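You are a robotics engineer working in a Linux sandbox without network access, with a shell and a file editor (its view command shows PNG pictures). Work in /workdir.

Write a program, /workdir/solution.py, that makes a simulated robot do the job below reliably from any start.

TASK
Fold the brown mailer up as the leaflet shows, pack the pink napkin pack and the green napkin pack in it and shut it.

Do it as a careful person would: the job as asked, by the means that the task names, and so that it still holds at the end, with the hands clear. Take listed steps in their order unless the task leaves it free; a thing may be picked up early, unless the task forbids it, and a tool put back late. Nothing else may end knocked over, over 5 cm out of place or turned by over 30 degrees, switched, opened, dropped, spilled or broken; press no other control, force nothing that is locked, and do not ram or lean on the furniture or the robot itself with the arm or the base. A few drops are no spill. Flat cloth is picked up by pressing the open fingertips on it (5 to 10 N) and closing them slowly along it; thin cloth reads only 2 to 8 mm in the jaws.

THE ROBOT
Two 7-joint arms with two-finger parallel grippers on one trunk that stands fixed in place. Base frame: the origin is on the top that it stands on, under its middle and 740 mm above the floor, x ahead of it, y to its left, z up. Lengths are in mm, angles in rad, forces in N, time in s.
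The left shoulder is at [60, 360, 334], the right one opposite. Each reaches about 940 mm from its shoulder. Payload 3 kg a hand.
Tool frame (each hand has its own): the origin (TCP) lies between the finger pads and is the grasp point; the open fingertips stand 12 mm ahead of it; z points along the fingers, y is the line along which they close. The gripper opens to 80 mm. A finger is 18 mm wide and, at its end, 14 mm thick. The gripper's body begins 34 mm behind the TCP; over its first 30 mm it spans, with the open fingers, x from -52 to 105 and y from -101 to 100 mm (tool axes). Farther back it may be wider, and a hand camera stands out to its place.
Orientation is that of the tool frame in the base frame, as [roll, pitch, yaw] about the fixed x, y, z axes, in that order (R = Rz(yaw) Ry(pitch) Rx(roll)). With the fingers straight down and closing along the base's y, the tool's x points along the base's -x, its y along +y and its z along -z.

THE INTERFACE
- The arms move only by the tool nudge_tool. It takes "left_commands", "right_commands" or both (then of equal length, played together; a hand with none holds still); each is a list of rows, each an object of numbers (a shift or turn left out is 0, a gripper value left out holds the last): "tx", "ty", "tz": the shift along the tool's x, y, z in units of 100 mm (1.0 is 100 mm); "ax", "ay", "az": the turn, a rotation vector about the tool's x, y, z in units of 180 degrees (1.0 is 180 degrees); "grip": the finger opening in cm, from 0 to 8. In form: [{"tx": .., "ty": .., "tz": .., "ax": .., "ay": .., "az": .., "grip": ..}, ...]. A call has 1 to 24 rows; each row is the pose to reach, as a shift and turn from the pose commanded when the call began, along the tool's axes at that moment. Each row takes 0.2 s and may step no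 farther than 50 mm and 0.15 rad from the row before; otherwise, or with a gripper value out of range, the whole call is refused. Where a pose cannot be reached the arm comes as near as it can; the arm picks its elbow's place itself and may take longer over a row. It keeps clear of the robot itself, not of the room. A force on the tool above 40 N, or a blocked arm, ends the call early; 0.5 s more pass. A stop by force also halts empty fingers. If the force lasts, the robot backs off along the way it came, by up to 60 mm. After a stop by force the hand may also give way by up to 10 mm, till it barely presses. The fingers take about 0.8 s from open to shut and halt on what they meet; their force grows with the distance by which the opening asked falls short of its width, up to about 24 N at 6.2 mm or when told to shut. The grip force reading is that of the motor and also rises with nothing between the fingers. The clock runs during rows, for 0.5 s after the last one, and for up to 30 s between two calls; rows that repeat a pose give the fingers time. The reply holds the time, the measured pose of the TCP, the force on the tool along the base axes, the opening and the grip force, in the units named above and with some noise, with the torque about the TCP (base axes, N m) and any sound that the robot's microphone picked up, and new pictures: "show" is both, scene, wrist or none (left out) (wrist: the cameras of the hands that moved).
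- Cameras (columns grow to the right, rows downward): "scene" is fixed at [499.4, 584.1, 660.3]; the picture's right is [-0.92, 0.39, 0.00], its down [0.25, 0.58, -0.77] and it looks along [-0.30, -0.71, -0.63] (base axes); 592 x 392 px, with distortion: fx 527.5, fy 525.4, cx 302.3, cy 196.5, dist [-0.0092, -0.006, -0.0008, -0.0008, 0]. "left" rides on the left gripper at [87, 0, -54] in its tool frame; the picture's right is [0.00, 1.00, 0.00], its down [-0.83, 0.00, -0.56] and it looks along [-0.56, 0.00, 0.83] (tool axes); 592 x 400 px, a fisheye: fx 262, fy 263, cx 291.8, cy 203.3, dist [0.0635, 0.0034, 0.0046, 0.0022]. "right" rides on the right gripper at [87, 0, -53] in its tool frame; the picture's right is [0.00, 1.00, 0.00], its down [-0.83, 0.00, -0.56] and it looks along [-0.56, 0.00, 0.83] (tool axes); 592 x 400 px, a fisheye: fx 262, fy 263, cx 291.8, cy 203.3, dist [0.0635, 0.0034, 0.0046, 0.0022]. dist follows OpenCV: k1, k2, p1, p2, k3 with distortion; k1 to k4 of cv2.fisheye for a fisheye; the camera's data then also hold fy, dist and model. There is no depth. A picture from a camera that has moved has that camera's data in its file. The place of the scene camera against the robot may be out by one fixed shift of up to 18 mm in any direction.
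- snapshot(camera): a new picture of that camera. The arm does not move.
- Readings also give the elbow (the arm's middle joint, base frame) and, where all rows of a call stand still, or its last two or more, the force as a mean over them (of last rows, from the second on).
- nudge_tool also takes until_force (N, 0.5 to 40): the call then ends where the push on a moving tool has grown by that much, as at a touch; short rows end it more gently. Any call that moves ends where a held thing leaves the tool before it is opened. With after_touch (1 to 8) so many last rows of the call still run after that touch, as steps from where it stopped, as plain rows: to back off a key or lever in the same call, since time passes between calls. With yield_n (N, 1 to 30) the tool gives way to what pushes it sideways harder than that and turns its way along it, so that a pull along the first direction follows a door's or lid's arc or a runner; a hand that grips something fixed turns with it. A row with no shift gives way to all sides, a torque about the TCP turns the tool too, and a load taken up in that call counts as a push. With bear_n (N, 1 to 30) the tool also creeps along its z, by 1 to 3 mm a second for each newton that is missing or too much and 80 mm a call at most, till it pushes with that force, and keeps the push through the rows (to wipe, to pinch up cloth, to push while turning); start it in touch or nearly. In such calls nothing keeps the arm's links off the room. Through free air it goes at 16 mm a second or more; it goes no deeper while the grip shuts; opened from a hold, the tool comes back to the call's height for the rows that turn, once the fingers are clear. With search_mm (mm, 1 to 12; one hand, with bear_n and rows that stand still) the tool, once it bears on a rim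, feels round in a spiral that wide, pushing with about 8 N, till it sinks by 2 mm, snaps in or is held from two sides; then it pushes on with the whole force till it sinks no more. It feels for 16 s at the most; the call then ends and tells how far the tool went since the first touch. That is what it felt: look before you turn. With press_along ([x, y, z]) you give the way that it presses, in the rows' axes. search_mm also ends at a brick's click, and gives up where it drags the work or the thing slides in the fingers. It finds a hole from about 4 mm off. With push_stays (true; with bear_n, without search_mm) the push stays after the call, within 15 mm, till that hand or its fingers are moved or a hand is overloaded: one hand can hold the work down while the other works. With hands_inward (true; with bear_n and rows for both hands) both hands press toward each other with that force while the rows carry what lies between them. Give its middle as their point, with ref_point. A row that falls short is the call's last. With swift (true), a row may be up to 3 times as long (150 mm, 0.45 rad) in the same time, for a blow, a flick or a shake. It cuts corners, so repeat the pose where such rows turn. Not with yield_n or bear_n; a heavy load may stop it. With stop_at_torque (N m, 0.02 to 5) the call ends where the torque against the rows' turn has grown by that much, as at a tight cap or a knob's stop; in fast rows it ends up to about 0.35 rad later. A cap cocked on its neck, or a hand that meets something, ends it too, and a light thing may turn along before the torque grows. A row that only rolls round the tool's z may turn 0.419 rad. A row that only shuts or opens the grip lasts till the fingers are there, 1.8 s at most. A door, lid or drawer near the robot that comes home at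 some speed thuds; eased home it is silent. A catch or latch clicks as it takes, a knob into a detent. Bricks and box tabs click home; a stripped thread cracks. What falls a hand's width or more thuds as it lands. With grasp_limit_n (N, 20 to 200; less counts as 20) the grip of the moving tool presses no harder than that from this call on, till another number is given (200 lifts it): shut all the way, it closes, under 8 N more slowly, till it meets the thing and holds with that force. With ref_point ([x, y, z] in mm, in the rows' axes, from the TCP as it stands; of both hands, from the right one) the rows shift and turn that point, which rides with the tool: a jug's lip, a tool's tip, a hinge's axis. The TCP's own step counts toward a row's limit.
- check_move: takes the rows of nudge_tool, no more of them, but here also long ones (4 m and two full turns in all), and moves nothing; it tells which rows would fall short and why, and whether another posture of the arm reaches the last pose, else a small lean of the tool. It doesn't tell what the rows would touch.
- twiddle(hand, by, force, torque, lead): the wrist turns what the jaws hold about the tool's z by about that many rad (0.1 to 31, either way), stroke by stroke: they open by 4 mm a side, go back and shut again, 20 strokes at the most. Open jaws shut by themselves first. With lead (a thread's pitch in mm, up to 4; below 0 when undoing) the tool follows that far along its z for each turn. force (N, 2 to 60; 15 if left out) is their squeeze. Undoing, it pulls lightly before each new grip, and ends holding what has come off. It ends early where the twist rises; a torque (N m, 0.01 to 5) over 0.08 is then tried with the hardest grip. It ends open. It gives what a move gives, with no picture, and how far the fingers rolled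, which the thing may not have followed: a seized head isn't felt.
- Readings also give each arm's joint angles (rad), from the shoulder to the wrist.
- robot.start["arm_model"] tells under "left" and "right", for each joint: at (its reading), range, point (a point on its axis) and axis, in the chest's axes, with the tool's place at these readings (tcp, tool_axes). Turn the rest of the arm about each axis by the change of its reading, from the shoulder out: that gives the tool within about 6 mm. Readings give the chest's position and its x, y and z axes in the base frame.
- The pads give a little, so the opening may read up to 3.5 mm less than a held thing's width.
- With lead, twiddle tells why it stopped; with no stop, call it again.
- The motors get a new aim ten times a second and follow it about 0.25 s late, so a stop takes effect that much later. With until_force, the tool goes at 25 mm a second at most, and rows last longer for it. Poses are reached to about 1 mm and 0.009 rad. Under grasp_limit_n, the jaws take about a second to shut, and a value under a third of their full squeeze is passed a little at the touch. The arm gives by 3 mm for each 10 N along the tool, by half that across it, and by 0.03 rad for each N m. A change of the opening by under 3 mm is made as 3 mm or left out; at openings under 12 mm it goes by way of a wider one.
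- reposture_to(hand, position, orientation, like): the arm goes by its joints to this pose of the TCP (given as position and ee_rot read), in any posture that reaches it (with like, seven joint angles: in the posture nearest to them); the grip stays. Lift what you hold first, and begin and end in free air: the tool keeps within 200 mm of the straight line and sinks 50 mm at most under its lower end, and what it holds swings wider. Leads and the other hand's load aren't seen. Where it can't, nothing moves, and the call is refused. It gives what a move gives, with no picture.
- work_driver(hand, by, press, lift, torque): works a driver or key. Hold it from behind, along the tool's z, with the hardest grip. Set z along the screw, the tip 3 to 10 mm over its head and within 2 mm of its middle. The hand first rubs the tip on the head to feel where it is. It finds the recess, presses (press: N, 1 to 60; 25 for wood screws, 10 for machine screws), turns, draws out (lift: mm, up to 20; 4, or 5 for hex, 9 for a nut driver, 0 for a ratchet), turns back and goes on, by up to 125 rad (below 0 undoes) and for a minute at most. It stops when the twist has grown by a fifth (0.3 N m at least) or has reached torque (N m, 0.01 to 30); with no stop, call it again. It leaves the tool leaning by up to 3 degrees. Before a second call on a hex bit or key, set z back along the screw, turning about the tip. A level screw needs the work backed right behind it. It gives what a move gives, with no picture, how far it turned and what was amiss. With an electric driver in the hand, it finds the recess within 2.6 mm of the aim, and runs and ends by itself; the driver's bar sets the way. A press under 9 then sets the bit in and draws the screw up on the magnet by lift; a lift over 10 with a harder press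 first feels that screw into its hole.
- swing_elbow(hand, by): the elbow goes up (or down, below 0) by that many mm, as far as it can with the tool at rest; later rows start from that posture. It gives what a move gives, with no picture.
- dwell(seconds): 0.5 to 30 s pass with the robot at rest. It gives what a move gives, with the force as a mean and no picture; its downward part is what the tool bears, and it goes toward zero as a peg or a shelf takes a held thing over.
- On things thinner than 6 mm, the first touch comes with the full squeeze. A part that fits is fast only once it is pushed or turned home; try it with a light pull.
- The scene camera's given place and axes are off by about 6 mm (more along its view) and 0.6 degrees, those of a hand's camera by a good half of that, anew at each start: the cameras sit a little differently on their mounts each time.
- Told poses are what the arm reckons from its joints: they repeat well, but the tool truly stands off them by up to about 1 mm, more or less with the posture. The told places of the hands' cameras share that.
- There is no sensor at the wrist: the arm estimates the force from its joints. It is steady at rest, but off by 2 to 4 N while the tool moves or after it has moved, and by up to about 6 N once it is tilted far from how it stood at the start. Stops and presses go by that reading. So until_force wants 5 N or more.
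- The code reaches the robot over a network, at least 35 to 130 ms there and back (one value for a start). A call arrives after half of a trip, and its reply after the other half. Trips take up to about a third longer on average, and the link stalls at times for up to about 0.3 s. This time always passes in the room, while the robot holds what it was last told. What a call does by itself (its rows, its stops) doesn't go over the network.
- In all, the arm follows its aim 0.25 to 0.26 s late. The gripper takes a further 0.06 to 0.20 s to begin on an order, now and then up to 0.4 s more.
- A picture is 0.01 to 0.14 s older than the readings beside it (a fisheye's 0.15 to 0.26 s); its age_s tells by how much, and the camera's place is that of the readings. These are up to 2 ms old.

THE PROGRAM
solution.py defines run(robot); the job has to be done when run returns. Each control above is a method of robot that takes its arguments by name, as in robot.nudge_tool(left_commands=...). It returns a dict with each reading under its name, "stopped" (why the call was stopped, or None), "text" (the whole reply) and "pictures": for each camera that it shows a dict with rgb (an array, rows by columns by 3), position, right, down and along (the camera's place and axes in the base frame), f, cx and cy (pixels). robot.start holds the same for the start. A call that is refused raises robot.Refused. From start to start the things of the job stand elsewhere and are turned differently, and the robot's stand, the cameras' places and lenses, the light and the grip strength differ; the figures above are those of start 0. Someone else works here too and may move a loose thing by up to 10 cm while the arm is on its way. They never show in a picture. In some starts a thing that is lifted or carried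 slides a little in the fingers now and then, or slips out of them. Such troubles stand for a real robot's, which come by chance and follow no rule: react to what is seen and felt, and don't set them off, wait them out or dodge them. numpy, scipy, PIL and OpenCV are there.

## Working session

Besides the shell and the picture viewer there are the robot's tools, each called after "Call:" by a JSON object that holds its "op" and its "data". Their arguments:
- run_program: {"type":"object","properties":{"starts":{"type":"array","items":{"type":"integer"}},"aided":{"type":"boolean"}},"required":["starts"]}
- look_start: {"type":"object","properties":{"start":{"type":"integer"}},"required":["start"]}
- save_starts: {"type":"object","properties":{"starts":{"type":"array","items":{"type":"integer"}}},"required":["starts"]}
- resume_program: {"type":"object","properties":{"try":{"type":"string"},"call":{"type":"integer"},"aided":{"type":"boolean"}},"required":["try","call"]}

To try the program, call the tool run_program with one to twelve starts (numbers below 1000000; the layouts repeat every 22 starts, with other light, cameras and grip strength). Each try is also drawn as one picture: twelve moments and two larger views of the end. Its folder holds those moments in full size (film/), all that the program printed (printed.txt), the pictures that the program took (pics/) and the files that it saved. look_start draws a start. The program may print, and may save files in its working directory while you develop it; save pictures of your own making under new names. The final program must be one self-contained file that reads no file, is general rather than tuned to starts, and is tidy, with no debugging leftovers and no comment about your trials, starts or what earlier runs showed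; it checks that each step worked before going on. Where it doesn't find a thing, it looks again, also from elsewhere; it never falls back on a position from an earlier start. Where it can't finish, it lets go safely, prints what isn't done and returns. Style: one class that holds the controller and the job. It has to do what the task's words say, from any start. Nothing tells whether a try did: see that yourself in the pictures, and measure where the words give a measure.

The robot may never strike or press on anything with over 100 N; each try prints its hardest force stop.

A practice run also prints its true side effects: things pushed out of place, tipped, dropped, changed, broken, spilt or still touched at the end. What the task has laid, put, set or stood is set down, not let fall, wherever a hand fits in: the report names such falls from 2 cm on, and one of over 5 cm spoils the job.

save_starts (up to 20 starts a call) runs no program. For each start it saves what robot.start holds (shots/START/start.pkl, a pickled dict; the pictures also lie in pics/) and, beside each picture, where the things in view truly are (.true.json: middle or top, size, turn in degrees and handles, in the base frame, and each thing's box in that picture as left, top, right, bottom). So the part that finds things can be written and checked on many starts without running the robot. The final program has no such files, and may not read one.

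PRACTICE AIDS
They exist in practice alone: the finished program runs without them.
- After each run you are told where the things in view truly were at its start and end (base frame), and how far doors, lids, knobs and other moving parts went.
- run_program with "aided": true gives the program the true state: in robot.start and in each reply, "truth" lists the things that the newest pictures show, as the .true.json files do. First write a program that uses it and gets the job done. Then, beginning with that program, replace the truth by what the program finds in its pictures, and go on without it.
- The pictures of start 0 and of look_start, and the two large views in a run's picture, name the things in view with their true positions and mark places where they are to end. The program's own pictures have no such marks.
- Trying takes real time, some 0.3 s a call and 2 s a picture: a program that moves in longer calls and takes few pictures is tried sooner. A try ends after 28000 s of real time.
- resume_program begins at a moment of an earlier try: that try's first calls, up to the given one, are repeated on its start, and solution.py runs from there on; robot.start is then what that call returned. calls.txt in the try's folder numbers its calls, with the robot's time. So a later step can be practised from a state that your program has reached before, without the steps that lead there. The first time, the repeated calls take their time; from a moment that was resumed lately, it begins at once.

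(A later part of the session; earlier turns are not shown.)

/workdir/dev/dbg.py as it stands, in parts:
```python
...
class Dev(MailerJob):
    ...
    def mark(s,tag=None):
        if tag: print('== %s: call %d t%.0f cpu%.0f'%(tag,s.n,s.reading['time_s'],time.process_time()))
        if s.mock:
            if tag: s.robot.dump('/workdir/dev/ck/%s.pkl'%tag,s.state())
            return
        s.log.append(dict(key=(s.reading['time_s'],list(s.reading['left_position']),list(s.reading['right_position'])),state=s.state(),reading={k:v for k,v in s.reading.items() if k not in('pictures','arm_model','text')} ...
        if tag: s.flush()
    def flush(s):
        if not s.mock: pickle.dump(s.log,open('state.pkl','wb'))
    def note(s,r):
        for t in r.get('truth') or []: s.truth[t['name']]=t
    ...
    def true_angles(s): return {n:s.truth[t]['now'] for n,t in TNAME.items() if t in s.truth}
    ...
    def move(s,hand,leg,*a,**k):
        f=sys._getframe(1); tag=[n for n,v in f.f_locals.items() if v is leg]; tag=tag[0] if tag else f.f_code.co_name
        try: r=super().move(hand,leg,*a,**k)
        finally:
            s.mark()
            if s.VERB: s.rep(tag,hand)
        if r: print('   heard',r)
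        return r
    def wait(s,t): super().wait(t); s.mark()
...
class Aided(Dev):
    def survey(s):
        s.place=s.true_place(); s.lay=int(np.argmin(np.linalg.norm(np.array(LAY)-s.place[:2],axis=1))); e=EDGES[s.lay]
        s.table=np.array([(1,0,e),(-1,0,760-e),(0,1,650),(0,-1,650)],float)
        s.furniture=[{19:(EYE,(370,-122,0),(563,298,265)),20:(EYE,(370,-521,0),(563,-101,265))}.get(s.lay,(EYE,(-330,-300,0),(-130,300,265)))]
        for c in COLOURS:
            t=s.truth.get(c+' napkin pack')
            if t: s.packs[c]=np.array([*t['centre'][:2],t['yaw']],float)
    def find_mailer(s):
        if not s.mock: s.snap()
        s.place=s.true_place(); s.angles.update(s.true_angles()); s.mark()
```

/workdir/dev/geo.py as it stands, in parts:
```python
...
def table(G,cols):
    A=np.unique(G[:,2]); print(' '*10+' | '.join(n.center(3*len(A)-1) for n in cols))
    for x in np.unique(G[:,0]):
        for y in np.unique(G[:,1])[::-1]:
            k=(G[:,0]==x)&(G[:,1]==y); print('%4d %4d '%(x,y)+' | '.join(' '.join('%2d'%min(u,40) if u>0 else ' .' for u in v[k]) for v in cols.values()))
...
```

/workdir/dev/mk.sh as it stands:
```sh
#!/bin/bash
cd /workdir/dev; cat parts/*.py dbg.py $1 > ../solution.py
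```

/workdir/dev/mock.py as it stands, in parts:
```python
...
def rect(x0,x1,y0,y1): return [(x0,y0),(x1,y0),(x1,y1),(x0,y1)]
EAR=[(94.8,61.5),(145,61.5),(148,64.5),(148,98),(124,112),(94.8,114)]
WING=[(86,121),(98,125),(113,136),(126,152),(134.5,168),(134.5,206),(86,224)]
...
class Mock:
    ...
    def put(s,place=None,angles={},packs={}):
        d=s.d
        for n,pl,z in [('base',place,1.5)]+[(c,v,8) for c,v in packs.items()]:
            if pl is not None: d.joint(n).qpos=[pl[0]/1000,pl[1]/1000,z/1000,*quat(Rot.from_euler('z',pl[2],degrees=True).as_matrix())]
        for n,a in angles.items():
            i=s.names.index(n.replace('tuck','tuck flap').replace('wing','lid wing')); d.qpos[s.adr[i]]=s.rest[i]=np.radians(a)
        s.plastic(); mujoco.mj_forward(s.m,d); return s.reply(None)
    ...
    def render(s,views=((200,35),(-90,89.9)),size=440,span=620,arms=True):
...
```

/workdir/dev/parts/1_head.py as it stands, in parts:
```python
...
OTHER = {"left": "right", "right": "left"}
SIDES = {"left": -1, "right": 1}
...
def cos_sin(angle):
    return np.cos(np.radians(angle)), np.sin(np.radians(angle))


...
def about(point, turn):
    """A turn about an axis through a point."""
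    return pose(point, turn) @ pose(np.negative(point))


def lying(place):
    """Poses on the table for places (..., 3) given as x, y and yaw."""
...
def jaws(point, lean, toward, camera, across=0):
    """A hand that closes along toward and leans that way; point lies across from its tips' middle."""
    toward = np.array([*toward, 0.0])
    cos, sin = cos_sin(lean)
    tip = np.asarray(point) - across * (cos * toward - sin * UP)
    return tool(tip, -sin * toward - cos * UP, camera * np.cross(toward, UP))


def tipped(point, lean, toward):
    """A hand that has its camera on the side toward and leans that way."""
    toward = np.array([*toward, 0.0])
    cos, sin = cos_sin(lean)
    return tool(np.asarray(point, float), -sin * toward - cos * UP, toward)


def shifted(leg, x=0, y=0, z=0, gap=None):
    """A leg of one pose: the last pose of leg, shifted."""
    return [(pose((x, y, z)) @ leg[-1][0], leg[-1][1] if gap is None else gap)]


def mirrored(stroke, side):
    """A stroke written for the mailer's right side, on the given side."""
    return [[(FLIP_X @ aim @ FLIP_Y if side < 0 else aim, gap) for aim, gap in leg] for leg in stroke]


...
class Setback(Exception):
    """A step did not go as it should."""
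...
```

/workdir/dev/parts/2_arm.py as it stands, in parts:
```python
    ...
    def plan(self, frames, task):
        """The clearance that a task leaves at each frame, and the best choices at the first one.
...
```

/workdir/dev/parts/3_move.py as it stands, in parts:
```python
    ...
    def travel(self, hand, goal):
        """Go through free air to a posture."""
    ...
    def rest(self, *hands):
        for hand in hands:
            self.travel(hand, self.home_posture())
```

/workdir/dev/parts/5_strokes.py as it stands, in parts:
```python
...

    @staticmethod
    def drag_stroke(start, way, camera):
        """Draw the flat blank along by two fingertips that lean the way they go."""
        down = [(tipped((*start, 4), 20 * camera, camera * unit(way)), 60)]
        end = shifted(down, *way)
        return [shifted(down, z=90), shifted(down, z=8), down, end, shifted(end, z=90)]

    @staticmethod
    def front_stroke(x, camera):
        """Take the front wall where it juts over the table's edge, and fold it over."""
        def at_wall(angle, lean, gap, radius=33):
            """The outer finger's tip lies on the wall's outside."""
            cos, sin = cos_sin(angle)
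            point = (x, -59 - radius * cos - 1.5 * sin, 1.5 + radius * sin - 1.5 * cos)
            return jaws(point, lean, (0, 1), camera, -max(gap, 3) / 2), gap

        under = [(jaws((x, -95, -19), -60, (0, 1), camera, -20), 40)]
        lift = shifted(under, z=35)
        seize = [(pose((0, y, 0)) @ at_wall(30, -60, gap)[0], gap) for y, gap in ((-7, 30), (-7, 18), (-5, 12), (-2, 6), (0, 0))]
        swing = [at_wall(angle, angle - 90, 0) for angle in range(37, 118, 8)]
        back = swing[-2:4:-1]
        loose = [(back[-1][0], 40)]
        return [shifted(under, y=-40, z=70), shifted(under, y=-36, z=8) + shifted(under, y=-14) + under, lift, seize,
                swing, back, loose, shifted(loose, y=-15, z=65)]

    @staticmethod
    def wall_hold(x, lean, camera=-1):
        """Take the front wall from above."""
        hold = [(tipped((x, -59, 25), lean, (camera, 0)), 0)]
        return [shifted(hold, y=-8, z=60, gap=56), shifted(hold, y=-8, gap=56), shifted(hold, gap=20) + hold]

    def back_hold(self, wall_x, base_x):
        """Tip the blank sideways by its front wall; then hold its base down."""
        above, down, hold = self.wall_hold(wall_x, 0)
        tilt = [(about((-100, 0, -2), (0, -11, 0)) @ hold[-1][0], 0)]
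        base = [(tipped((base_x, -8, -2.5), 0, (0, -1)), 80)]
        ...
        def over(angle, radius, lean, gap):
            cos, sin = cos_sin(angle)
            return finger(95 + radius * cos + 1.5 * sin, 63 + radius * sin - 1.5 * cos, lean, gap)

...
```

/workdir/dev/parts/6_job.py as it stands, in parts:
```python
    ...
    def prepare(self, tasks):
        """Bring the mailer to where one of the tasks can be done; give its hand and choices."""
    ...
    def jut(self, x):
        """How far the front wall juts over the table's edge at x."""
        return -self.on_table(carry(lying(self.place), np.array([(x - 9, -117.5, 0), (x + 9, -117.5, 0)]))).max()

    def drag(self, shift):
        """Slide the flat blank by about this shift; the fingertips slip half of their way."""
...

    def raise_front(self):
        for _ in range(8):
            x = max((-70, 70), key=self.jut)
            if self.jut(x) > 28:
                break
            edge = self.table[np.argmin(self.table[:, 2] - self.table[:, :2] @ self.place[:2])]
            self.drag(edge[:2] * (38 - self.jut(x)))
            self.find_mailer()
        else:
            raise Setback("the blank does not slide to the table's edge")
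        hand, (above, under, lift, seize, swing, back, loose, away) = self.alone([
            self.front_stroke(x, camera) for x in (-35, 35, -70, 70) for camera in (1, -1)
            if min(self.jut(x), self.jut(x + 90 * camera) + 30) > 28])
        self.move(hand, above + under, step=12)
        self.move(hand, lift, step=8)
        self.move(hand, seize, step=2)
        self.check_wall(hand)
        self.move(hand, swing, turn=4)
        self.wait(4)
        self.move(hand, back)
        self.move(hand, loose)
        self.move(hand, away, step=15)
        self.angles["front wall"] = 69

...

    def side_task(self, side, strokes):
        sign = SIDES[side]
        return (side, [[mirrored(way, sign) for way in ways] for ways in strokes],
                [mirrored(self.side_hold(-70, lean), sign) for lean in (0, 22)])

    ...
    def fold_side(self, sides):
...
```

View /workdir/start0/pics/000_scene.png

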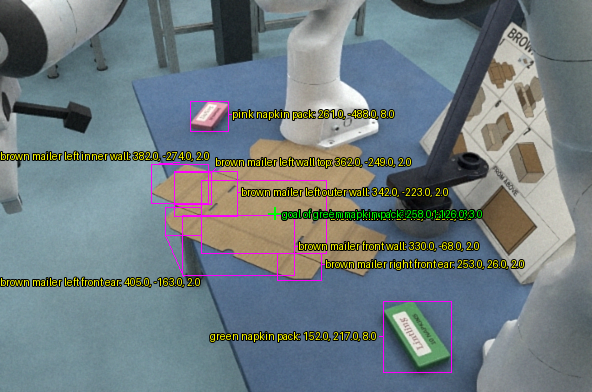

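```bash
cd /workdir/dev; mkdir -p old; cp parts/*.py old/; python3 - <<'E'
import re
s=open('parts/5_strokes.py').read()
a=s.index('    @staticmethod\n    def front_stroke'); b=s.index('    @staticmethod\n    def front_ear_stroke')
new='''    @staticmethod
    def wall_stroke(x, camera, sign, length, angles):
        """Get under a wall where it juts over the table's edge, and push it up and over."""
        def behind(angle):
            lean = np.interp(angle, (30, 90, 150), (45, 25, 15))
            cos, sin = cos_sin(angle)
            down_cos, down_sin = cos_sin(max(angle, 90 - lean))
            depth = np.interp(angle, (0, 60), (14, 12 + length / 20))
            corner = (x, sign * (59 + length * cos - depth * down_cos + 1.5 * sin),
                      1.5 + length * sin - depth * down_sin - 1.5 * cos)
            return jaws(corner, lean, (0, sign), camera, -14), 0

        under, push = [behind(angles[0])], [behind(angle) for angle in np.linspace(*angles, 21)[1:]]
        back = [behind(angle) for angle in np.linspace(angles[1], 76, 8)[1:]]
        return [shifted(under, y=40 * sign, z=90), shifted(under, y=40 * sign) + under, push,
                back + shifted(back, y=15 * sign, z=60)]

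    @staticmethod
    def press_stroke(x, y, camera):
        """Press the blank on the table with the open fingertips."""
        down = [(tipped((x, y, -4), 0, camera), 80)]
        return [shifted(down, z=100), shifted(down, z=15), down]

    @staticmethod
    def wall_hold(x, lean, camera=-1):
        """Take the front wall from above."""
        hold = [(tipped((x, -59, 27 + lean / 3), lean, (camera, 0)), 0)]
        return [shifted(hold, y=-5, z=60, gap=56), shifted(hold, y=-5, gap=56), shifted(hold, gap=20) + hold]

    def side_hold(self, x, lean):
        """Hold the front wall at its far end, to tip the near side flap up or to bear down."""
        above, down, hold = self.wall_hold(x, lean)
        return [above, down, hold, [(about((-400, 0, 0), (0, -3.5, 0)) @ hold[-1][0], 0)], shifted(hold, z=-4)]

'''
open('parts/5_strokes.py','w').write(s[:a]+new+s[b:])
s=open('parts/6_job.py').read()
a=s.index('    def raise_front'); b=s.index('    def side_task')
new='''    def raise_wall(self, hand, choices):
        (hold, hold_joints), ((above, under, push, away), joints) = choices
        holder = OTHER[hand]
        self.rest(hand)
        self.travel(holder, hold_joints)
        self.move(holder, hold[0] + hold[1], step=25)
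        self.move(holder, hold[2], step=2)
        self.travel(hand, joints)
        self.move(hand, above + under, step=15)
        self.move(hand, push[:7], step=8)
        self.move(hand, push[7:14], step=12)
        self.move(hand, push[14:], step=12)
        self.wait(4)
        self.move(hand, away, step=20)
        self.move(holder, hold[0], step=20)

    def raise_front(self):
        for _ in range(8):
            x = max((-65, 65), key=self.jut)
            if self.jut(x) > 22:
                break
            edge = self.table[np.argmin(self.table[:, 2] - self.table[:, :2] @ self.place[:2])]
            self.drag(edge[:2] * (34 - self.jut(x)))
            self.find_mailer()
        else:
            raise Setback("the blank does not slide to the table's edge")
        tasks = [(hand, [[mirrored(self.wall_stroke(65, camera, -1, 58.5, (-12, 150)), side) for camera in (1, -1)]],
                  [mirrored(self.press_stroke(-90, 18, (0, camera)), side) for camera in (1, -1)])
                 for hand in HANDS for side in (-1, 1) if self.jut(65 * side) > 22]
        plans = [(*self.plan(lying(self.place)[None], task), task[0]) for task in tasks]
        print([plan[0] for plan in plans])
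        gap, choices, hand = max(plans, key=lambda plan: plan[0][0])
        self.raise_wall(hand, choices)

    def raise_back(self):
        tasks = [(hand, [[mirrored(self.wall_stroke(-45, camera, 1, 225, (-7, 152)), SIDES[hand]) for camera in (1, -1)]],
                  [mirrored(self.press_stroke(-195, 0, (-1, 0)), SIDES[hand])]) for hand in HANDS]
        self.raise_wall(*self.prepare(tasks))

'''
open('parts/6_job.py','w').write(s[:a]+new+s[b:])
E
cat > x3.py <<'E'
def run(robot):
    j=Aided(robot); j.VERB=2
    try:
        if j.place is None:
            j.survey()
            if j.mock:
                x=max((-65,65),key=j.jut); j.place[0]+=30-j.jut(x); j.packs={'green':np.array([j.table[0,2]-90,560,0]),'pink':np.array([j.table[0,2]-90,-560,0])}
                j.note(robot.put(j.place,{},j.packs)); j.find_mailer()
        if j.angles['front wall']<60: j.raise_front(); j.find_mailer(); j.mark('F')
        if j.angles['back wall']<60: j.raise_back(); j.find_mailer(); j.mark('B')
    finally: j.flush()
E
./mk.sh x3.py; time python3 mock.py 18
```

```text
[array([44.]), array([-27.9])]
3 raise_wall M+0+0+0  |r F0,0,0 w80.0 {}
4 raise_wall M+0+0+0  |r F0,0,23 w80.0 e7 {base|right_f: 3.0, left outer wall|right_f: 2.9}
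6 raise_wall M+0+0+0  |l F0,0,0 w-1.0 {base|right_f: 3.0, left outer wall|right_f: 2.9}
7 raise_wall M+1+7+3  |l F0,0,0 w-1.0 {base|right_f: 8.1, left outer wall|right_f: 12.8, front wall|left_f: 5.8}
8 raise_wall M+1+7+3  |l F0,0,0 w-0.3 {base|right_f: 3.8, left outer wall|right_f: 3.6}
9 raise_wall M+1+7+3  |l F0,0,0 w-0.1 {base|right_f: 3.8, left outer wall|right_f: 3.6}
11 away M+1+7+3  |l F0,0,0 w-1.0 {base|right_f: 3.8, left outer wall|right_f: 3.6}
12 raise_wall M+1+7+3  |r F0,0,0 w80.0 {}
== F: call 12 t30 cpu15
haul left [356.9 -30.9  89. ] [363.4 -15.4  14.5] [370.   0. -60.]
15 take_wall M+0+0+0  |l F0,0,0 w56.0 {}
16 hold M+0+0+0  |l F0,0,0 w-0.1 {}
17 grip M+0+0+0  |l F0,0,0 w-0.3 {}Traceback (most recent call last):
  File "/workdir/dev/mock.py", line 270, in <module>
    try: ns['run'](r)
         ~~~~~~~~~^^^
  File "/workdir/solution.py", line 914, in run
    if j.angles['back wall']<60: j.raise_back(); j.find_mailer(); j.mark('B')
                                 ~~~~~~~~~~~~^^
  File "/workdir/solution.py", line 786, in raise_back
    self.raise_wall(*self.prepare(tasks))
                     ~~~~~~~~~~~~^^^^^^^
  File "/workdir/solution.py", line 890, in prepare
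    h,c=super().prepare(tasks); print('prepared',h,s.place,'swivels',[round(float(x[1][2]),1) for x in c if x[0]],'gap %.0f'%max(s.plan(lying(s.place)[None],t)[0][0] for t in tasks)); return h,c
        ~~~~~~~~~~~~~~~^^^^^^^
  File "/workdir/solution.py", line 708, in prepare
    self.haul(*haul)
    ~~~~~~~~~^^^^^^^
  File "/workdir/solution.py", line 888, in haul
    def haul(s,hand,stroke,joints,route): print('haul',hand,route[0],route[8],route[-1]); super().haul(hand,stroke,joints,route)
                                                                                          ~~~~~~~~~~~~^^^^^^^^^^^^^^^^^^^^^^^^^^
  File "/workdir/solution.py", line 695, in haul
    self.take_wall(hand, stroke, joints)
    ~~~~~~~~~~~~~~^^^^^^^^^^^^^^^^^^^^^^
  File "/workdir/solution.py", line 687, in take_wall
    self.check_wall(hand)
    ~~~~~~~~~~~~~~~^^^^^^
  File "/workdir/solution.py", line 680, in check_wall
    raise Setback("the card is not between the fingers")
Setback: the card is not between the fingers

real	0m40.983s
user	0m40.294s
sys	0m2.074s
```

```bash
cd /workdir/dev; grep -n "FINGER\|^HAND" -A1 kin.py | head -20; cat > x4.py <<'E'
def run(robot):
    j=Aided(robot); j.VERB=2; j.survey()
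    x=max((-65,65),key=j.jut); j.place[0]+=30-j.jut(x); j.packs={}
    j.note(robot.put(j.place,{},j.packs)); j.find_mailer()
    def rw(hand,choices):
        (hold, hold_joints), ((above, under, push, away), joints) = choices; holder=OTHER[hand]
        j.travel(holder, hold_joints); j.move(holder, hold[0] + hold[1], step=25); j.move(holder, hold[2], step=2); j.travel(hand, joints); j.move(hand, above + under, step=15)
        for p in push[:8]: j.move(hand,[p],step=8); print(j.true_angles()['front wall']); robot.frames.append(robot.render(views=((0,0),),span=260))
    j.raise_wall=rw; j.raise_front()
E
./mk.sh x4.py; time python3 mock.py 18
```

```text
66:HAND=[handpts(),box((-53,-30),(-18,18),(-89,-50)),rbox([94.5,0,-70],RC,(13,13,14)),np.vstack([box((31,33),(-5,5),(-102,-90)),box((82,86),(-5,5),(-82,-71))])]
67:FINGER=np.vstack([box((-10.5,10.5),(8,26.4),(-42,-28)),box((-8.7,8.7),(0,14),(-6,12))])
68-if __name__=='__main__':
--
76:            G=[(F[i],p*([1,-1,1] if h=='left' else 1)) for i in LINK for p in LINK[i]]+[(F[8],p) for p in HAND]+[(F[8],(FINGER+[0,40,0])*[1,k,1]) for k in (1,-1)]
77-            for T,p in G:
[array([44.]), array([-27.9])]
2 rw M+0+0+0  |r F0,0,0 w80.0 {}
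3 rw M+0+0+0  |r F0,0,23 w80.0 e7 {base|right_f: 3.0, left outer wall|right_f: 2.9}
5 rw M+0+0+0  |l F0,0,0 w-1.0 {base|right_f: 3.0, left outer wall|right_f: 2.9}
6 rw M+0+0+0  |l F0,0,0 w-1.0 {base|right_f: 3.0, left outer wall|right_f: 2.9}
0.0
7 rw M+0+3+1  |l F0,-0,0 w-0.9 {base|right_f: 3.8, left outer wall|right_f: 2.9, front wall|left_f: 0.5}
0.3
8 rw M+1+7+3 fw=2 |l F0,-3,-0 w-0.6 {base|right_f: 5.4, front wall|left_f: 7.8, left outer wall|right_f: 3.1}
2.5
9 rw M+1+7+3 fw=0 |l F0,0,0 w-0.3 {base|right_f: 4.0, left outer wall|right_f: 3.7}
0.1
10 rw M+1+7+3  |l F0,0,0 w-0.1 {base|right_f: 3.9, left outer wall|right_f: 3.7}
0.1
11 rw M+1+7+3  |l F0,0,0 w-0.0 {base|right_f: 3.9, left outer wall|right_f: 3.7}
0.1
12 rw M+1+7+3  |l F0,0,0 w-0.4 {base|right_f: 3.9, left outer wall|right_f: 3.7}
0.1
13 rw M+1+7+3  |l F0,0,0 w-1.0 {base|right_f: 3.9, left outer wall|right_f: 3.7}
0.1Traceback (most recent call last):
  File "/workdir/dev/mock.py", line 271, in <module>
    finally: r.frames.append(r.render()); r.film()
                                          ~~~~~~^^
  File "/workdir/dev/mock.py", line 264, in film
    cv2.imwrite(f,np.vstack([np.hstack(F[i:i+n]) for i in range(0,len(F),n)]))
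                  ~~~~~~~~~^^^^^^^^^^^^^^^^^^^^^^^^^^^^^^^^^^^^^^^^^^^^^^^^^^
    return _nx.concatenate(arrs, 0, dtype=dtype, casting=casting)
           ~~~~~~~~~~~~~~~^^^^^^^^^^^^^^^^^^^^^^^^^^^^^^^^^^^^^^^
ValueError: all the input array dimensions except for the concatenation axis must match exactly, but along dimension 1, the array at index 0 has size 880 and the array at index 4 has size 1320

real	0m8.586s
user	0m8.735s
sys	0m0.049s
```

```bash
cd /workdir/dev; sed -i 's/return jaws(corner, lean, (0, sign), camera, -14), 0/return jaws(corner, lean, (0, sign), camera, 27), 54/' parts/5_strokes.py; sed -i 's/push\[:8\]/push[:20]/; s/views=((0,0),),span=260/views=((0,0),(-90,90)),span=300/' x4.py;  ./mk.sh x4.py; time python3 mock.py 18 | cut -c1-150
```

```text
[array([23.1]), array([-10.2])]
2 rw M+0+0+0  |r F0,0,0 w80.0 {}
3 rw M+0+0+0  |r F0,0,23 w80.0 e7 {base|right_f: 3.0, left outer wall|right_f: 2.9}
5 rw M+0+0+0  |l F0,0,0 w54.0 {base|right_f: 3.0, left outer wall|right_f: 2.9}
6 rw M+0+0+0  |l F0,0,0 w54.0 {base|right_f: 3.0, left outer wall|right_f: 2.9}
0.0
7 rw M+0+0+0 fw=4 |l F0,-1,-1 w54.2 {base|right_f: 3.0, left outer wall|right_f: 2.9, front wall|left_f: 0.7}
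3.8
8 rw M-0+0+0 fw=11 |l F0,-2,-4 w54.5 {base|right_f: 3.0, front wall|left_f: 2.3, left outer wall|right_f: 2.9}
11.2
9 rw M+0+0+0 fw=19 |l F1,-2,-4 w54.6 {base|right_f: 3.6, front wall|left_f: 3.5, left outer wall|right_f: 3.5}
18.9
10 rw M+0+0+0 fw=27 |l F2,-3,-4 w54.6 {base|right_f: 3.3, front wall|left_f: 3.2, left outer wall|right_f: 3.3}
27.0
11 rw M+0+0+0 fw=35 |l F2,-4,-3 w54.6 {base|right_f: 3.2, front wall|left_f: 3.3, left outer wall|right_f: 3.2}
35.1
12 rw M+0+0+0 fw=43 |l F2,-4,-2 w54.6 {base|right_f: 3.1, front wall|left_f: 2.9, left outer wall|right_f: 3.0}
43.2
13 rw M+0+0+0 fw=51 |l F2,-5,-1 w54.6 {base|right_f: 3.1, front wall|left_f: 2.9, left outer wall|right_f: 3.0}
51.3
14 rw M+0+1+0 fw=58 |l F4,-6,-2 w54.8 {base|right_f: 3.3, front wall|left_f: 4.9, left outer wall|right_f: 3.3}
57.6
15 rw M+0+1+0 fw=65 |l F4,-6,-1 w54.8 {base|right_f: 3.3, front wall|left_f: 5.3, left outer wall|right_f: 3.1}
65.4
16 rw M+0+1+0 fw=73 |l F3,-6,-0 w54.7 {base|right_f: 3.3, front wall|left_f: 5.8, left outer wall|right_f: 3.1}
73.3
17 rw M+0+1+0 fw=81 |l F3,-6,1 w54.7 {base|right_f: 3.3, front wall|left_f: 6.2, left outer wall|right_f: 3.2}
81.3
18 rw M+0+1+0 fw=89 |l F2,-6,3 w54.6 e2 {base|right_f: 3.3, front wall|left_f: 6.5, left outer wall|right_f: 3.2}
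89.2
19 rw M+0+1+0 fw=97 |l F2,-6,4 w54.4 e2 {base|right_f: 3.3, front wall|left_f: 6.6, left outer wall|right_f: 3.2}
97.1
20 rw M+0+1+0 fw=105 |l F2,-5,6 w54.3 e2 {base|right_f: 3.3, front wall|left_f: 6.7, left outer wall|right_f: 3.2}
105.1
21 rw M+0+1+0 fw=113 |l F1,-4,7 w54.2 e2 {base|right_f: 3.3, front wall|left_f: 6.7, left outer wall|right_f: 3.2}
113.2
      !! {'left_block|right_palm': 10.0}
22 rw M+0+1+0 fw=120 |l F1,-4,9 w54.1 e3 {base|right_f: 3.3, front wall|left_f: 7.2, left outer wall|right_f: 3.2}
120.5
      !! {'left_block|right_palm': 4.0}
23 rw M+0+1+0 fw=125 lfe=-3 rfe=-3 |l F1,-11,14 w54.8 e5 {base|right_f: 3.3, front wall|left_f: 12.5, left outer wall|right_f: 3.9}
124.7
      !! {'left_block|right_palm': 1.0}
24 rw M+0+2+1 fw=126 |l F1,-21,25 w55.7 e9 {base|right_f: 4.2, front wall|left_f: 23.5, left outer wall|right_f: 5.7}
126.5
      !! {'left_block|right_palm': 1.0}
25 rw M+0+2+1 fw=123 |l F1,-9,5 w55.0 {base|right_f: 3.8, front wall|left_f: 34.7, left outer wall|right_f: 6.4}Traceback (most recent call last):
  File "/workdir/dev/mock.py", line 270, in <module>
    try: ns['run'](r)
         ~~~~~~~~~^^^
  File "/workdir/solution.py", line 913, in run
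    j.raise_wall=rw; j.raise_front()
                     ~~~~~~~~~~~~~^^
  File "/workdir/solution.py", line 781, in raise_front
    self.raise_wall(hand, choices)
    ~~~~~~~~~~~~~~~^^^^^^^^^^^^^^^
  File "/workdir/solution.py", line 912, in rw
    for p in push[:20]: j.move(hand,[p],step=8); print(j.true_angles()['front wall']); robot.frames.append(robot.render(views=((0,0),(-90,90)),span=300))
                        ~~~~~~^^^^^^^^^^^^^^^^^
  File "/workdir/solution.py", line 878, in move
    try: r=super().move(hand,leg,*a,**k)
           ~~~~~~~~~~~~^^^^^^^^^^^^^^^^^
  File "/workdir/solution.py", line 446, in move
    raise Setback(f"the {hand} hand was stopped: {reply['stopped']}")
Setback: the left hand was stopped: stopped (left hand): force 41 N

real	0m12.134s
user	0m12.057s
sys	0m0.130s
```

View /workdir/v/s.png

```text
read_image /workdir/v/s.png failed: ret.returncode=1, ret.stderr=b'convert: the picture is 1760x4400 pixels; each side may be at most 4096\n'
```

```bash
cd /workdir/dev; python3 - <<'E'
s=open('parts/5_strokes.py').read()
s=s.replace("lean = np.interp(angle, (30, 90, 150), (45, 25, 15))","lean = np.interp(angle, (30, 90), (45, 26))")
open('parts/5_strokes.py','w').write(s)
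s=open('parts/6_job.py').read()
s=s.replace("self.wall_stroke(65, camera","self.wall_stroke(68, camera").replace("press_stroke(-90, 18","press_stroke(-95, 20")
s=s.replace("""        self.move(hand, push[14:], step=12)
""","""        for p in push[14:]: self.move(hand, [p], step=6)
""")
open('parts/6_job.py','w').write(s)
s=open('mock.py').read()
s=s.replace("EAR=[(94.8,61.5),(145,61.5),(148,64.5)","EAR=[(94.8,65),(145,65),(148,68)")
open('mock.py','w').write(s)
E
./mk.sh x3.py; time python3 mock.py 18 | cut -c1-170
```

```text
[array([39.5]), array([-9.2])]
3 raise_wall M+0+0+0  |r F0,0,0 w80.0 {}
4 raise_wall M+0+0+0  |r F0,0,23 w80.0 e7 {base|right_f: 3.0, left outer wall|right_f: 2.9}
6 raise_wall M+0+0+0  |l F0,0,0 w54.0 {base|right_f: 3.0, left outer wall|right_f: 2.9}
7 raise_wall M+0+0+0 fw=43 |l F2,-4,-3 w54.6 {base|right_f: 4.8, left outer wall|right_f: 4.2, front wall|left_f: 4.4}
8 raise_wall M+0+1+0 fw=97 |l F3,-6,3 w54.5 e2 {base|right_f: 4.1, front wall|left_f: 6.5, left outer wall|right_f: 3.9}
9 raise_wall M+0+1+0 fw=105 |l F3,-5,5 w54.3 e2 {base|right_f: 3.3, front wall|left_f: 6.4, left outer wall|right_f: 3.2}
10 raise_wall M+0+1+0 fw=113 |l F2,-4,6 w54.1 e2 {base|right_f: 3.3, front wall|left_f: 6.4, left outer wall|right_f: 3.2}
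11 raise_wall M+0+1+0 fw=121 |l F2,-3,7 w53.9 e2 {base|right_f: 3.3, front wall|left_f: 6.5, left outer wall|right_f: 3.2}
12 raise_wall M+0+1+0 fw=129 |l F1,-2,8 w53.8 e2 {base|right_f: 3.3, front wall|left_f: 6.4, left outer wall|right_f: 3.2}
13 raise_wall M+0+1+0 fw=138 |l F1,-1,8 w53.6 e2 {base|right_f: 3.3, front wall|left_f: 6.1, left outer wall|right_f: 3.2}
      !! {'left_block|right_palm': 11.0}
14 raise_wall M+0+1+0 fw=146 |l F0,1,8 w53.5 e2 {base|right_f: 3.3, front wall|left_f: 5.8, left outer wall|right_f: 3.2}
16 away M+0+1+0 fw=86 |l F0,0,0 w54.0 {base|right_f: 3.3, front wall|left_f: 4.2, left outer wall|right_f: 3.1}
17 raise_wall M+0+1+0  |r F0,0,0 w80.0 {}
== F: call 17 t34 cpu12
haul left [362.8 -31.6  86.4] [366.4 -15.8  13.2] [370.   0. -60.]
21 take_wall M+0+0+0  |l F0,0,0 w56.0 {}
22 hold M-0+0+0 fw=90 |l F-0,0,1 w1.0 {front wall|left_f: 7.0}
23 grip M-0+0+0  |l F-0,0,1 w1.5 {front wall|left_f: 7.3}
26 haul M+32-5-146  |l F0,0,0 w0.4 {front wall|left_f: 10.3}
27 leave_wall M+0+0+0 fw=86 |l F0,0,0 w56.0 {}
28 leave_wall M+0+0+0  |l F0,0,0 w56.0 {}
prepared left [370.2  -0.3 -60. ] swivels [1.1, 0.7] gap 22
31 raise_wall M+0+0+0  |r F0,0,0 w80.0 {}
32 raise_wall M+0+0+0 tilt1  |r F0,1,22 w80.0 e7 {right inner wall|right_f: 6.4}
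34 raise_wall M+0+0+0 tilt1  |l F0,0,0 w54.0 {right inner wall|right_f: 6.5}
36 raise_wall M-0-1+0 bw=40 ld=11 t=3 |l F-0,2,0 w54.2 {right inner wall|right_f: 6.5, left_f|tuck flap: 2.1}
37 raise_wall M-0-1+0 bw=96 |l F1,1,1 w54.1 {left_f|tuck flap: 1.6, right inner wall|right_f: 3.1}
38 raise_wall M-0-1+0 bw=104 |l F1,1,1 w54.0 {left_f|tuck flap: 1.4, right inner wall|right_f: 3.1}
39 raise_wall M-0-1+0 bw=112 |l F1,1,1 w54.0 {left_f|tuck flap: 1.4, right inner wall|right_f: 3.1}
40 raise_wall M-0-1+0 bw=120 |l F1,1,1 w54.0 {left_f|tuck flap: 1.4, right inner wall|right_f: 3.1}
41 raise_wall M-0-1+0 bw=128 |l F1,1,1 w54.0 {left_f|tuck flap: 1.4, right inner wall|right_f: 3.1}
42 raise_wall M-0-1+0 bw=136 |l F1,1,1 w54.0 {left_f|tuck flap: 1.4, right inner wall|right_f: 3.1}
43 raise_wall M-0-1+0 bw=145 t=1 |l F1,0,1 w54.0 {left_f|tuck flap: 1.4, right inner wall|right_f: 3.1}
45 away M-0-1+0 bw=85 ld=-0 |l F0,0,0 w54.0 {left_f|tuck flap: 1.2, right inner wall|right_f: 6.5}
46 raise_wall M-0-1+0  |r F0,0,0 w80.0 {}
== B: call 46 t108 cpu49
real 46.72304725646973
real	0m47.172s
user	0m47.021s
sys	0m2.181s
```

Call:
{"op": "run_program", "data": {"starts": [18], "aided": true}}

```text
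start 18: the program ran to its end; ended at 160 s after 58 calls; force stops 0; side effects: none; picture: runs/030_start18/film.png
truly, at the start (base frame, mm): brown mailer middle [273.0, -32.0, 2.0], turned 86.0 degrees; pink napkin pack middle [264.0, -484.0, 8.0], turned -18.0 degrees; brown mailer inside top [269.0, -32.0, 3.0], turned 86.0 degrees; green napkin pack middle [283.0, 312.0, 8.0], turned -13.0 degrees; brown mailer right front ear middle [369.0, 82.0, 2.0], turned to -0.0 degrees (shut 90.0, open 0.0); brown mailer front wall middle [361.0, -38.0, 2.0], turned to 0.0 degrees (shut 90.0, open 0.0); brown mailer left front ear middle [352.0, -159.0, 2.0], turned to -0.0 degrees (shut 90.0, open 0.0); brown mailer right wall top middle [285.0, 128.0, 2.0], turned to 0.0 degrees (shut 90.0, open 0.0); brown mailer right inner wall middle [287.0, 161.0, 2.0], turned to 0.0 degrees (shut 90.0, open 0.0); brown mailer right outer wall middle [282.0, 96.0, 2.0], turned to -0.0 degrees (shut 90.0, open 0.0); brown mailer left inner wall middle [260.0, -225.0, 2.0], turned to 0.0 degrees (shut 90.0, open 0.0); brown mailer left wall top middle [262.0, -193.0, 2.0], turned to 0.0 degrees (shut 90.0, open 0.0); brown mailer left outer wall middle [264.0, -160.0, 2.0], turned to -0.0 degrees (shut 90.0, open 0.0)
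truly, at the end (base frame, mm): brown mailer middle [369.0, 1.0, 2.0], turned -60.0 degrees; brown mailer inside top [372.0, 3.0, 3.0], turned -60.0 degrees; green napkin pack middle [284.0, 313.0, 8.0], turned -11.0 degrees; brown mailer tuck flap middle [433.0, 39.0, 200.0], turned to 1.5 degrees (shut 90.0, open 0.0); brown mailer right inner wall middle [467.0, -165.0, 2.0], turned to 0.6 degrees (shut 90.0, open 0.0); brown mailer right wall top middle [450.0, -137.0, 2.0], turned to -0.5 degrees (shut 90.0, open 0.0); brown mailer right lid wing middle [486.0, -56.0, 118.0], turned to 0.1 degrees (shut 90.0, open 0.0); brown mailer right front ear middle [374.0, -136.0, 29.0], turned to -4.4 degrees (shut 90.0, open 0.0); brown mailer right outer wall middle [434.0, -109.0, 2.0], turned to 0.1 degrees (shut 90.0, open 0.0); brown mailer right back ear middle [486.0, -70.0, 29.0], turned to -1.2 degrees (shut 90.0, open 0.0); brown mailer lid middle [431.0, 38.0, 117.0], turned to 7.5 degrees (shut 90.0, open 0.0); brown mailer front wall middle [315.0, -30.0, 31.0], turned to 82.6 degrees (shut 90.0, open 0.0); brown mailer back wall middle [424.0, 34.0, 31.0], turned to 80.1 degrees (shut 90.0, open 0.0); brown mailer left lid wing middle [375.0, 131.0, 118.0], turned to 0.5 degrees (shut 90.0, open 0.0); brown mailer left back ear middle [363.0, 138.0, 29.0], turned to -1.2 degrees (shut 90.0, open 0.0); brown mailer left front ear middle [252.0, 73.0, 29.0], turned to -4.4 degrees (shut 90.0, open 0.0)
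truly, parts that move: brown mailer right front ear turns from 90 (shut) to 0 (open) degrees: -0 at the start, -16.9 to -0 on the way, -4.4 at the end; brown mailer front wall turns from 90 (shut) to 0 (open) degrees: 0 at the start, 0 to 142.4 on the way, 82.6 at the end; brown mailer left front ear turns from 90 (shut) to 0 (open) degrees: -0 at the start, -16.9 to -0 on the way, -4.4 at the end; brown mailer right wall top turns from 90 (shut) to 0 (open) degrees: 0 at the start, -0.7 to 0.6 on the way, -0.5 at the end; brown mailer right inner wall turns from 90 (shut) to 0 (open) degrees: 0 at the start, 0 to 1.2 on the way, 0.6 at the end; brown mailer right outer wall turns from 90 (shut) to 0 (open) degrees: -0 at the start, -2 to 0.1 on the way, 0.1 at the end; brown mailer left inner wall turns from 90 (shut) to 0 (open) degrees: 0 at the start, 0 to 0 on the way, 0 at the end; brown mailer left wall top turns from 90 (shut) to 0 (open) degrees: 0 at the start, 0 to 0.5 on the way, 0.4 at the end
3 drag M+0+0+0  |l F1,-1,2 w60.1
4 down M+0+0+0  |l F4,2,10 w59.8 e3
6 drag M+2-87+1  |l F2,4,7 w59.8 e2
7 rise M+2-87+1  |l F0,0,0 w60.1
[array([39.5]), array([-8.6])]
   posture right off 0.11 False
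   posture right off 0.07 True
12 raise_wall M+0+0+0  |r F-0,1,-1 w80.1
13 raise_wall M+1+0+0  |r F-5,5,23 w80.1 e8
15 raise_wall M+1+0+0  |l F1,-0,-0 w54.1
16 raise_wall M+1+0+0 fw=42 |l F2,-4,-3 w54.9
17 raise_wall M+2+1+1 fw=96 |l F2,-4,2 w54.9 e2
18 raise_wall M+2+1+1 fw=105 |l F1,-3,1 w54.6 e2
19 raise_wall M+2+1+1 fw=112 |l F1,-3,2 w54.3 e2
20 raise_wall M+2+1+1 fw=121 |l F0,-4,3 w54.3 e2
21 raise_wall M+2+1+1 fw=129 |l F-0,-4,4 w54.1 e2
22 raise_wall M+2+1+1 fw=136 lfe=-2 rfe=-2 |l F1,-4,6 w54.1 e4
23 raise_wall M+2+1+1 fw=141 lfe=-11 rfe=-11 |l F2,-5,11 w53.8 e6
25 away M+2+1+1 fw=83 lfe=-4 rfe=-4 |l F2,-0,1 w54.1
26 raise_wall M+1+1+1  |r F-2,-0,-2 w80.1
== F: call 27 t58 cpu1
haul left [359. -35.  88.] [364.5 -17.5  14. ] [370.   0. -60.]
31 take_wall M+0+0+0  |l F1,0,1 w56.9
32 hold M+0+0+0 fw=90 |l F0,1,3 w2.9
33 grip M+0+0+0  |l F1,1,2 w2.9
36 haul M+36-9-148  |l F0,-1,1 w2.9
37 leave_wall M-1-0+0 fw=83 |l F-0,1,1 w56.4
38 leave_wall M-1-0+0  |l F-0,0,-0 w56.4
prepared left [369.   1. -60.] swivels [1.1, 0.7] gap 23
42 raise_wall M+0+0+0  |r F-2,-2,1 w80.1
43 raise_wall M+0+0+0 tilt1  |r F0,-6,22 w80.1 e7
45 raise_wall M+0+0+0 tilt1  |l F1,0,0 w53.3
47 raise_wall M+0+0+0 bw=39 ld=13 t=4 |l F-0,1,-1 w53.8
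48 raise_wall M+0+0+1 bw=97 ld=10 |l F1,1,-2 w53.6
49 raise_wall M+0+0+1 bw=106 |l F-1,0,0 w53.6
50 raise_wall M+0+0+1 bw=114 |l F-1,1,0 w53.3
51 raise_wall M+0+0+1 bw=122 ld=8 |l F0,1,1 w53.6
52 raise_wall M+0+0+1 bw=131 |l F-1,2,1 w53.3
53 raise_wall M+0+0+1 bw=136 ld=12 |l F-0,2,0 w53.6
54 raise_wall M+0+0+1 bw=139 ld=19 rbe=-5 |l F3,1,1 w53.8
56 away M+0+0+1 tilt1 bw=80 ld=8 t=2 rbe=-1 |l F-0,1,-1 w53.3
57 raise_wall M+0+0+0  |r F-1,-0,-1 w80.1
== B: call 58 t160 cpu27
```

```bash
cd /workdir/dev; cat > x3.py <<'E'
def run(robot):
    j=Aided(robot); j.VERB=2
    try:
        if j.place is None:
            j.survey()
            if j.mock:
                x=max((-65,65),key=j.jut); j.place[0]+=30-j.jut(x); j.packs={'green':np.array([j.table[0,2]-90,560,0]),'pink':np.array([j.table[0,2]-90,-560,0])}
                j.note(robot.put(j.place,{},j.packs)); j.find_mailer()
        if j.angles['front wall']<60: j.raise_front(); j.find_mailer(); j.mark('F')
        if j.angles['back wall']<60: j.raise_back(); j.find_mailer(); j.mark('B')
        for k in (1,2):
            sides=[s for s in HANDS if j.angles[s+' outer wall']<60]
            if sides: j.fold_side(sides); j.find_mailer(); j.mark('S%d'%(3-len(sides)))
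    finally: j.flush()
E
python3 - <<'E'
s=open('/workdir/dev/parts/6_job.py').read()
s=s.replace("""        for p in push[14:]: self.move(hand, [p], step=6)
""","""        self.move(hand, push[14:], step=12)
""").replace("(-12, 150)","(-12, 143)").replace("(-7, 152)","(-7, 146)")
open('/workdir/dev/parts/6_job.py','w').write(s)
E
./mk.sh x3.py; time python3 mock.py 18 B | cut -c1-200
```

```text
prepared right [369.4  -0.7 -59.7] swivels [0.0, 0.0, 0.7, 0.0] gap 28
51 take_wall M+0+0+0  |l F0,0,0 w56.0 {}
52 hold M-0+0+0 fw=90 |l F-0,0,1 w0.7 {front wall|left_f: 7.3}
53 grip M-0+0+0  |l F-0,0,0 w1.8 {front wall|left_f: 7.2}
54 fold_side M-0+0+0  |l F3,0,13 w2.6 e4 {front wall|left_f: 6.6}
56 fold_flap M+0+0+0  |r F0,0,0 w-0.0 {front wall|left_f: 8.4}
57 fold M-1-0-0 rfe=149 |r F1,1,-0 w-0.1 {front wall|left_f: 28.1, right front ear|right_f_: 9.6, right front ear|right_f: 1.6}
59 away M-1-0-0 rfe=84 |r F0,0,0 w-0.1 {front wall|left_f: 11.6, right front ear|right_f: 0.8}
62 fold_flap M-1-0+0  |r F0,0,0 w80.0 {front wall|left_f: 7.9}
      !! {'left_l7_0|left lid wing': 4.0, 'right_l5_2|tuck flap': 9.0}
      !! {'right_l5_2|tuck flap': 5.0}
64 fold M-3+1+1 rbe=146 |r F1,-1,2 w79.8 {front wall|left_f: 17.1, right back ear|right_f_: 3.5, right back ear|right_f: 2.4}
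66 away M-3+0+0 rbe=83 |r F0,0,0 w80.0 {front wall|left_f: 11.1, right back ear|right_f: 1.1, right back ear|right_f_: 0.2}
68 fold_side M-3-1+0 tilt10 fw=80 |l F0,-0,-0 w0.7 {front wall|left_f: 7.8}
69 fold_side M-4-1+0 tilt10  |r F0,0,0 w-0.0 {front wall|left_f: 7.8}
70 fold_side M-3+0+0 fw=90 |l F-1,-0,2 w1.2 {front wall|left_f: 7.8, right inner wall|right_f: 0.1}
72 lift M-3+0+0  |r F0,0,0 w-1.0 {front wall|left_f: 7.7}
73 fold M-3+0+0  |r F0,0,0 w70.0 {front wall|left_f: 7.8}
74 down M-3+0+0  |r F0,0,0 w50.0 {front wall|left_f: 7.8}
75 fold_side M-3+0+0  |r F0,0,0 w30.0 {front wall|left_f: 7.7}
76 fold_side M-3+0+0  |r F0,0,0 w23.0 {front wall|left_f: 7.7}
77 fold_side M-3+0+0  |r F0,0,0 w17.0 {front wall|left_f: 7.7}
78 fold_side M-3+0+0  |r F0,0,0 w12.0 {front wall|left_f: 7.7}
79 fold_side M-3-0+0 rfe=85 |r F-0,0,-0 w6.6 {front wall|left_f: 7.6, right front ear|right_f: 2.5}
80 fold_side M-2+0+0 tilt1 rfe=87 |r F-5,1,1 w3.8 {front wall|left_f: 8.2, right front ear|right_f: 26.8}
81 fold_side M-1-0-0 rfe=90 |r F-5,0,1 w2.7 {front wall|left_f: 7.9, right front ear|right_f: 26.4}

82 loose M-2-0+0 rfe=84 |r F0,0,0 w50.0 {front wall|left_f: 7.4}
83 away M-2-0+0  |r F0,0,0 w50.0 {front wall|left_f: 7.9}
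84 leave_wall M-2-0+0 fw=86 |l F0,0,0 w56.0 {}
85 leave_wall M-2-0+0  |l F0,0,0 w56.0 {}
== S1: call 85 t92 cpu51
prepared right [368.5   0.7 -59.7] swivels [0.0, 0.0, 0.7, 0.0] gap 26
87 take_wall M+0+0+0  |l F0,0,0 w56.0 {}
88 hold M+0+0-0 fw=90 |l F1,2,6 w0.6 e2 {front wall|left_f: 9.5}
89 grip M-0+0-0  |l F1,3,8 w1.6 e2 {front wall|left_f: 8.9}
90 fold_side M+0+1-0  |l F3,6,19 w2.5 e5 {front wall|left_f: 12.4}
92 fold_flap M+0+1-0  |r F0,0,0 w-0.1 {front wall|left_f: 21.9}
93 fold M-0+0-0 rfe=149 |r F1,1,0 w-0.1 {front wall|left_f: 20.6, right front ear|right_f_: 3.3, right front ear|right_f: 3.1}
95 away M-1-0-0 rfe=88 |r F0,0,0 w-0.1 {front wall|left_f: 10.2, right front ear|right_f: 0.6}
98 fold_flap M-1-0+0  |r F0,0,0 w80.0 {front wall|left_f: 8.1}
100 fold M-2+1+1 rbe=147 |r F2,-1,1 w79.8 {front wall|left_f: 14.1, right back ear|right_f_: 0.9, right back ear|right_f: 2.4}
102 away M-2+0+0 rbe=86 |r F0,0,0 w80.0 {front wall|left_f: 9.6, right back ear|right_f: 1.0, right back ear|right_f_: 0.2}
      !! {'left q6': -0.56}
104 fold_side M-2-1+0 tilt10 fw=80 |l F0,-0,-0 w1.2 {front wall|left_f: 7.8}
105 fold_side M-3-1+0 tilt10  |r F0,0,0 w-0.0 {front wall|left_f: 7.9}
106 fold_side M-3+0+0 fw=90 |l F-1,-0,2 w0.5 {front wall|left_f: 8.1, right inner wall|right_f: 0.6}
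108 lift M-3+0+0  |r F0,0,0 w-1.0 {front wall|left_f: 7.8}
109 fold M-3+0+0  |r F0,0,0 w70.0 {front wall|left_f: 7.8}
110 down M-3+0+0  |r F0,0,0 w50.0 {front wall|left_f: 7.8}
111 fold_side M-3+0+0  |r F0,0,0 w30.0 {front wall|left_f: 7.7}
112 fold_side M-3+0+0  |r F0,0,0 w23.0 {front wall|left_f: 7.6}
113 fold_side M-3+0+0  |r F0,0,0 w17.0 {front wall|left_f: 7.8}
114 fold_side M-3+0+0  |r F0,0,0 w12.0 {front wall|left_f: 7.4}
115 fold_side M-3+0+0  |r F-0,0,-0 w6.4 {front wall|left_f: 7.5, right front ear|right_f: 1.9}
116 fold_side M-2-0+0 tilt1  |r F-5,1,1 w3.6 {front wall|left_f: 8.2, right front ear|right_f: 26.8}
117 fold_side M-1-0+0 rfe=90 |r F-3,0,1 w2.7 {front wall|left_f: 7.8, right front ear|right_f: 26.5}

118 loose M-1+0+0 rfe=88 |r F0,0,0 w50.0 {front wall|left_f: 7.9}
119 away M-1+0+0  |r F0,0,0 w50.0 {front wall|left_f: 7.5}
120 leave_wall M-1+0+0 fw=86 |l F0,0,0 w56.0 {}
121 leave_wall M-1+0+0  |l F0,0,0 w56.0 {}
== S1: call 121 t179 cpu105
real 95.8384518623352
real	1m36.620s
user	1m43.291s
sys	0m1.806s
```

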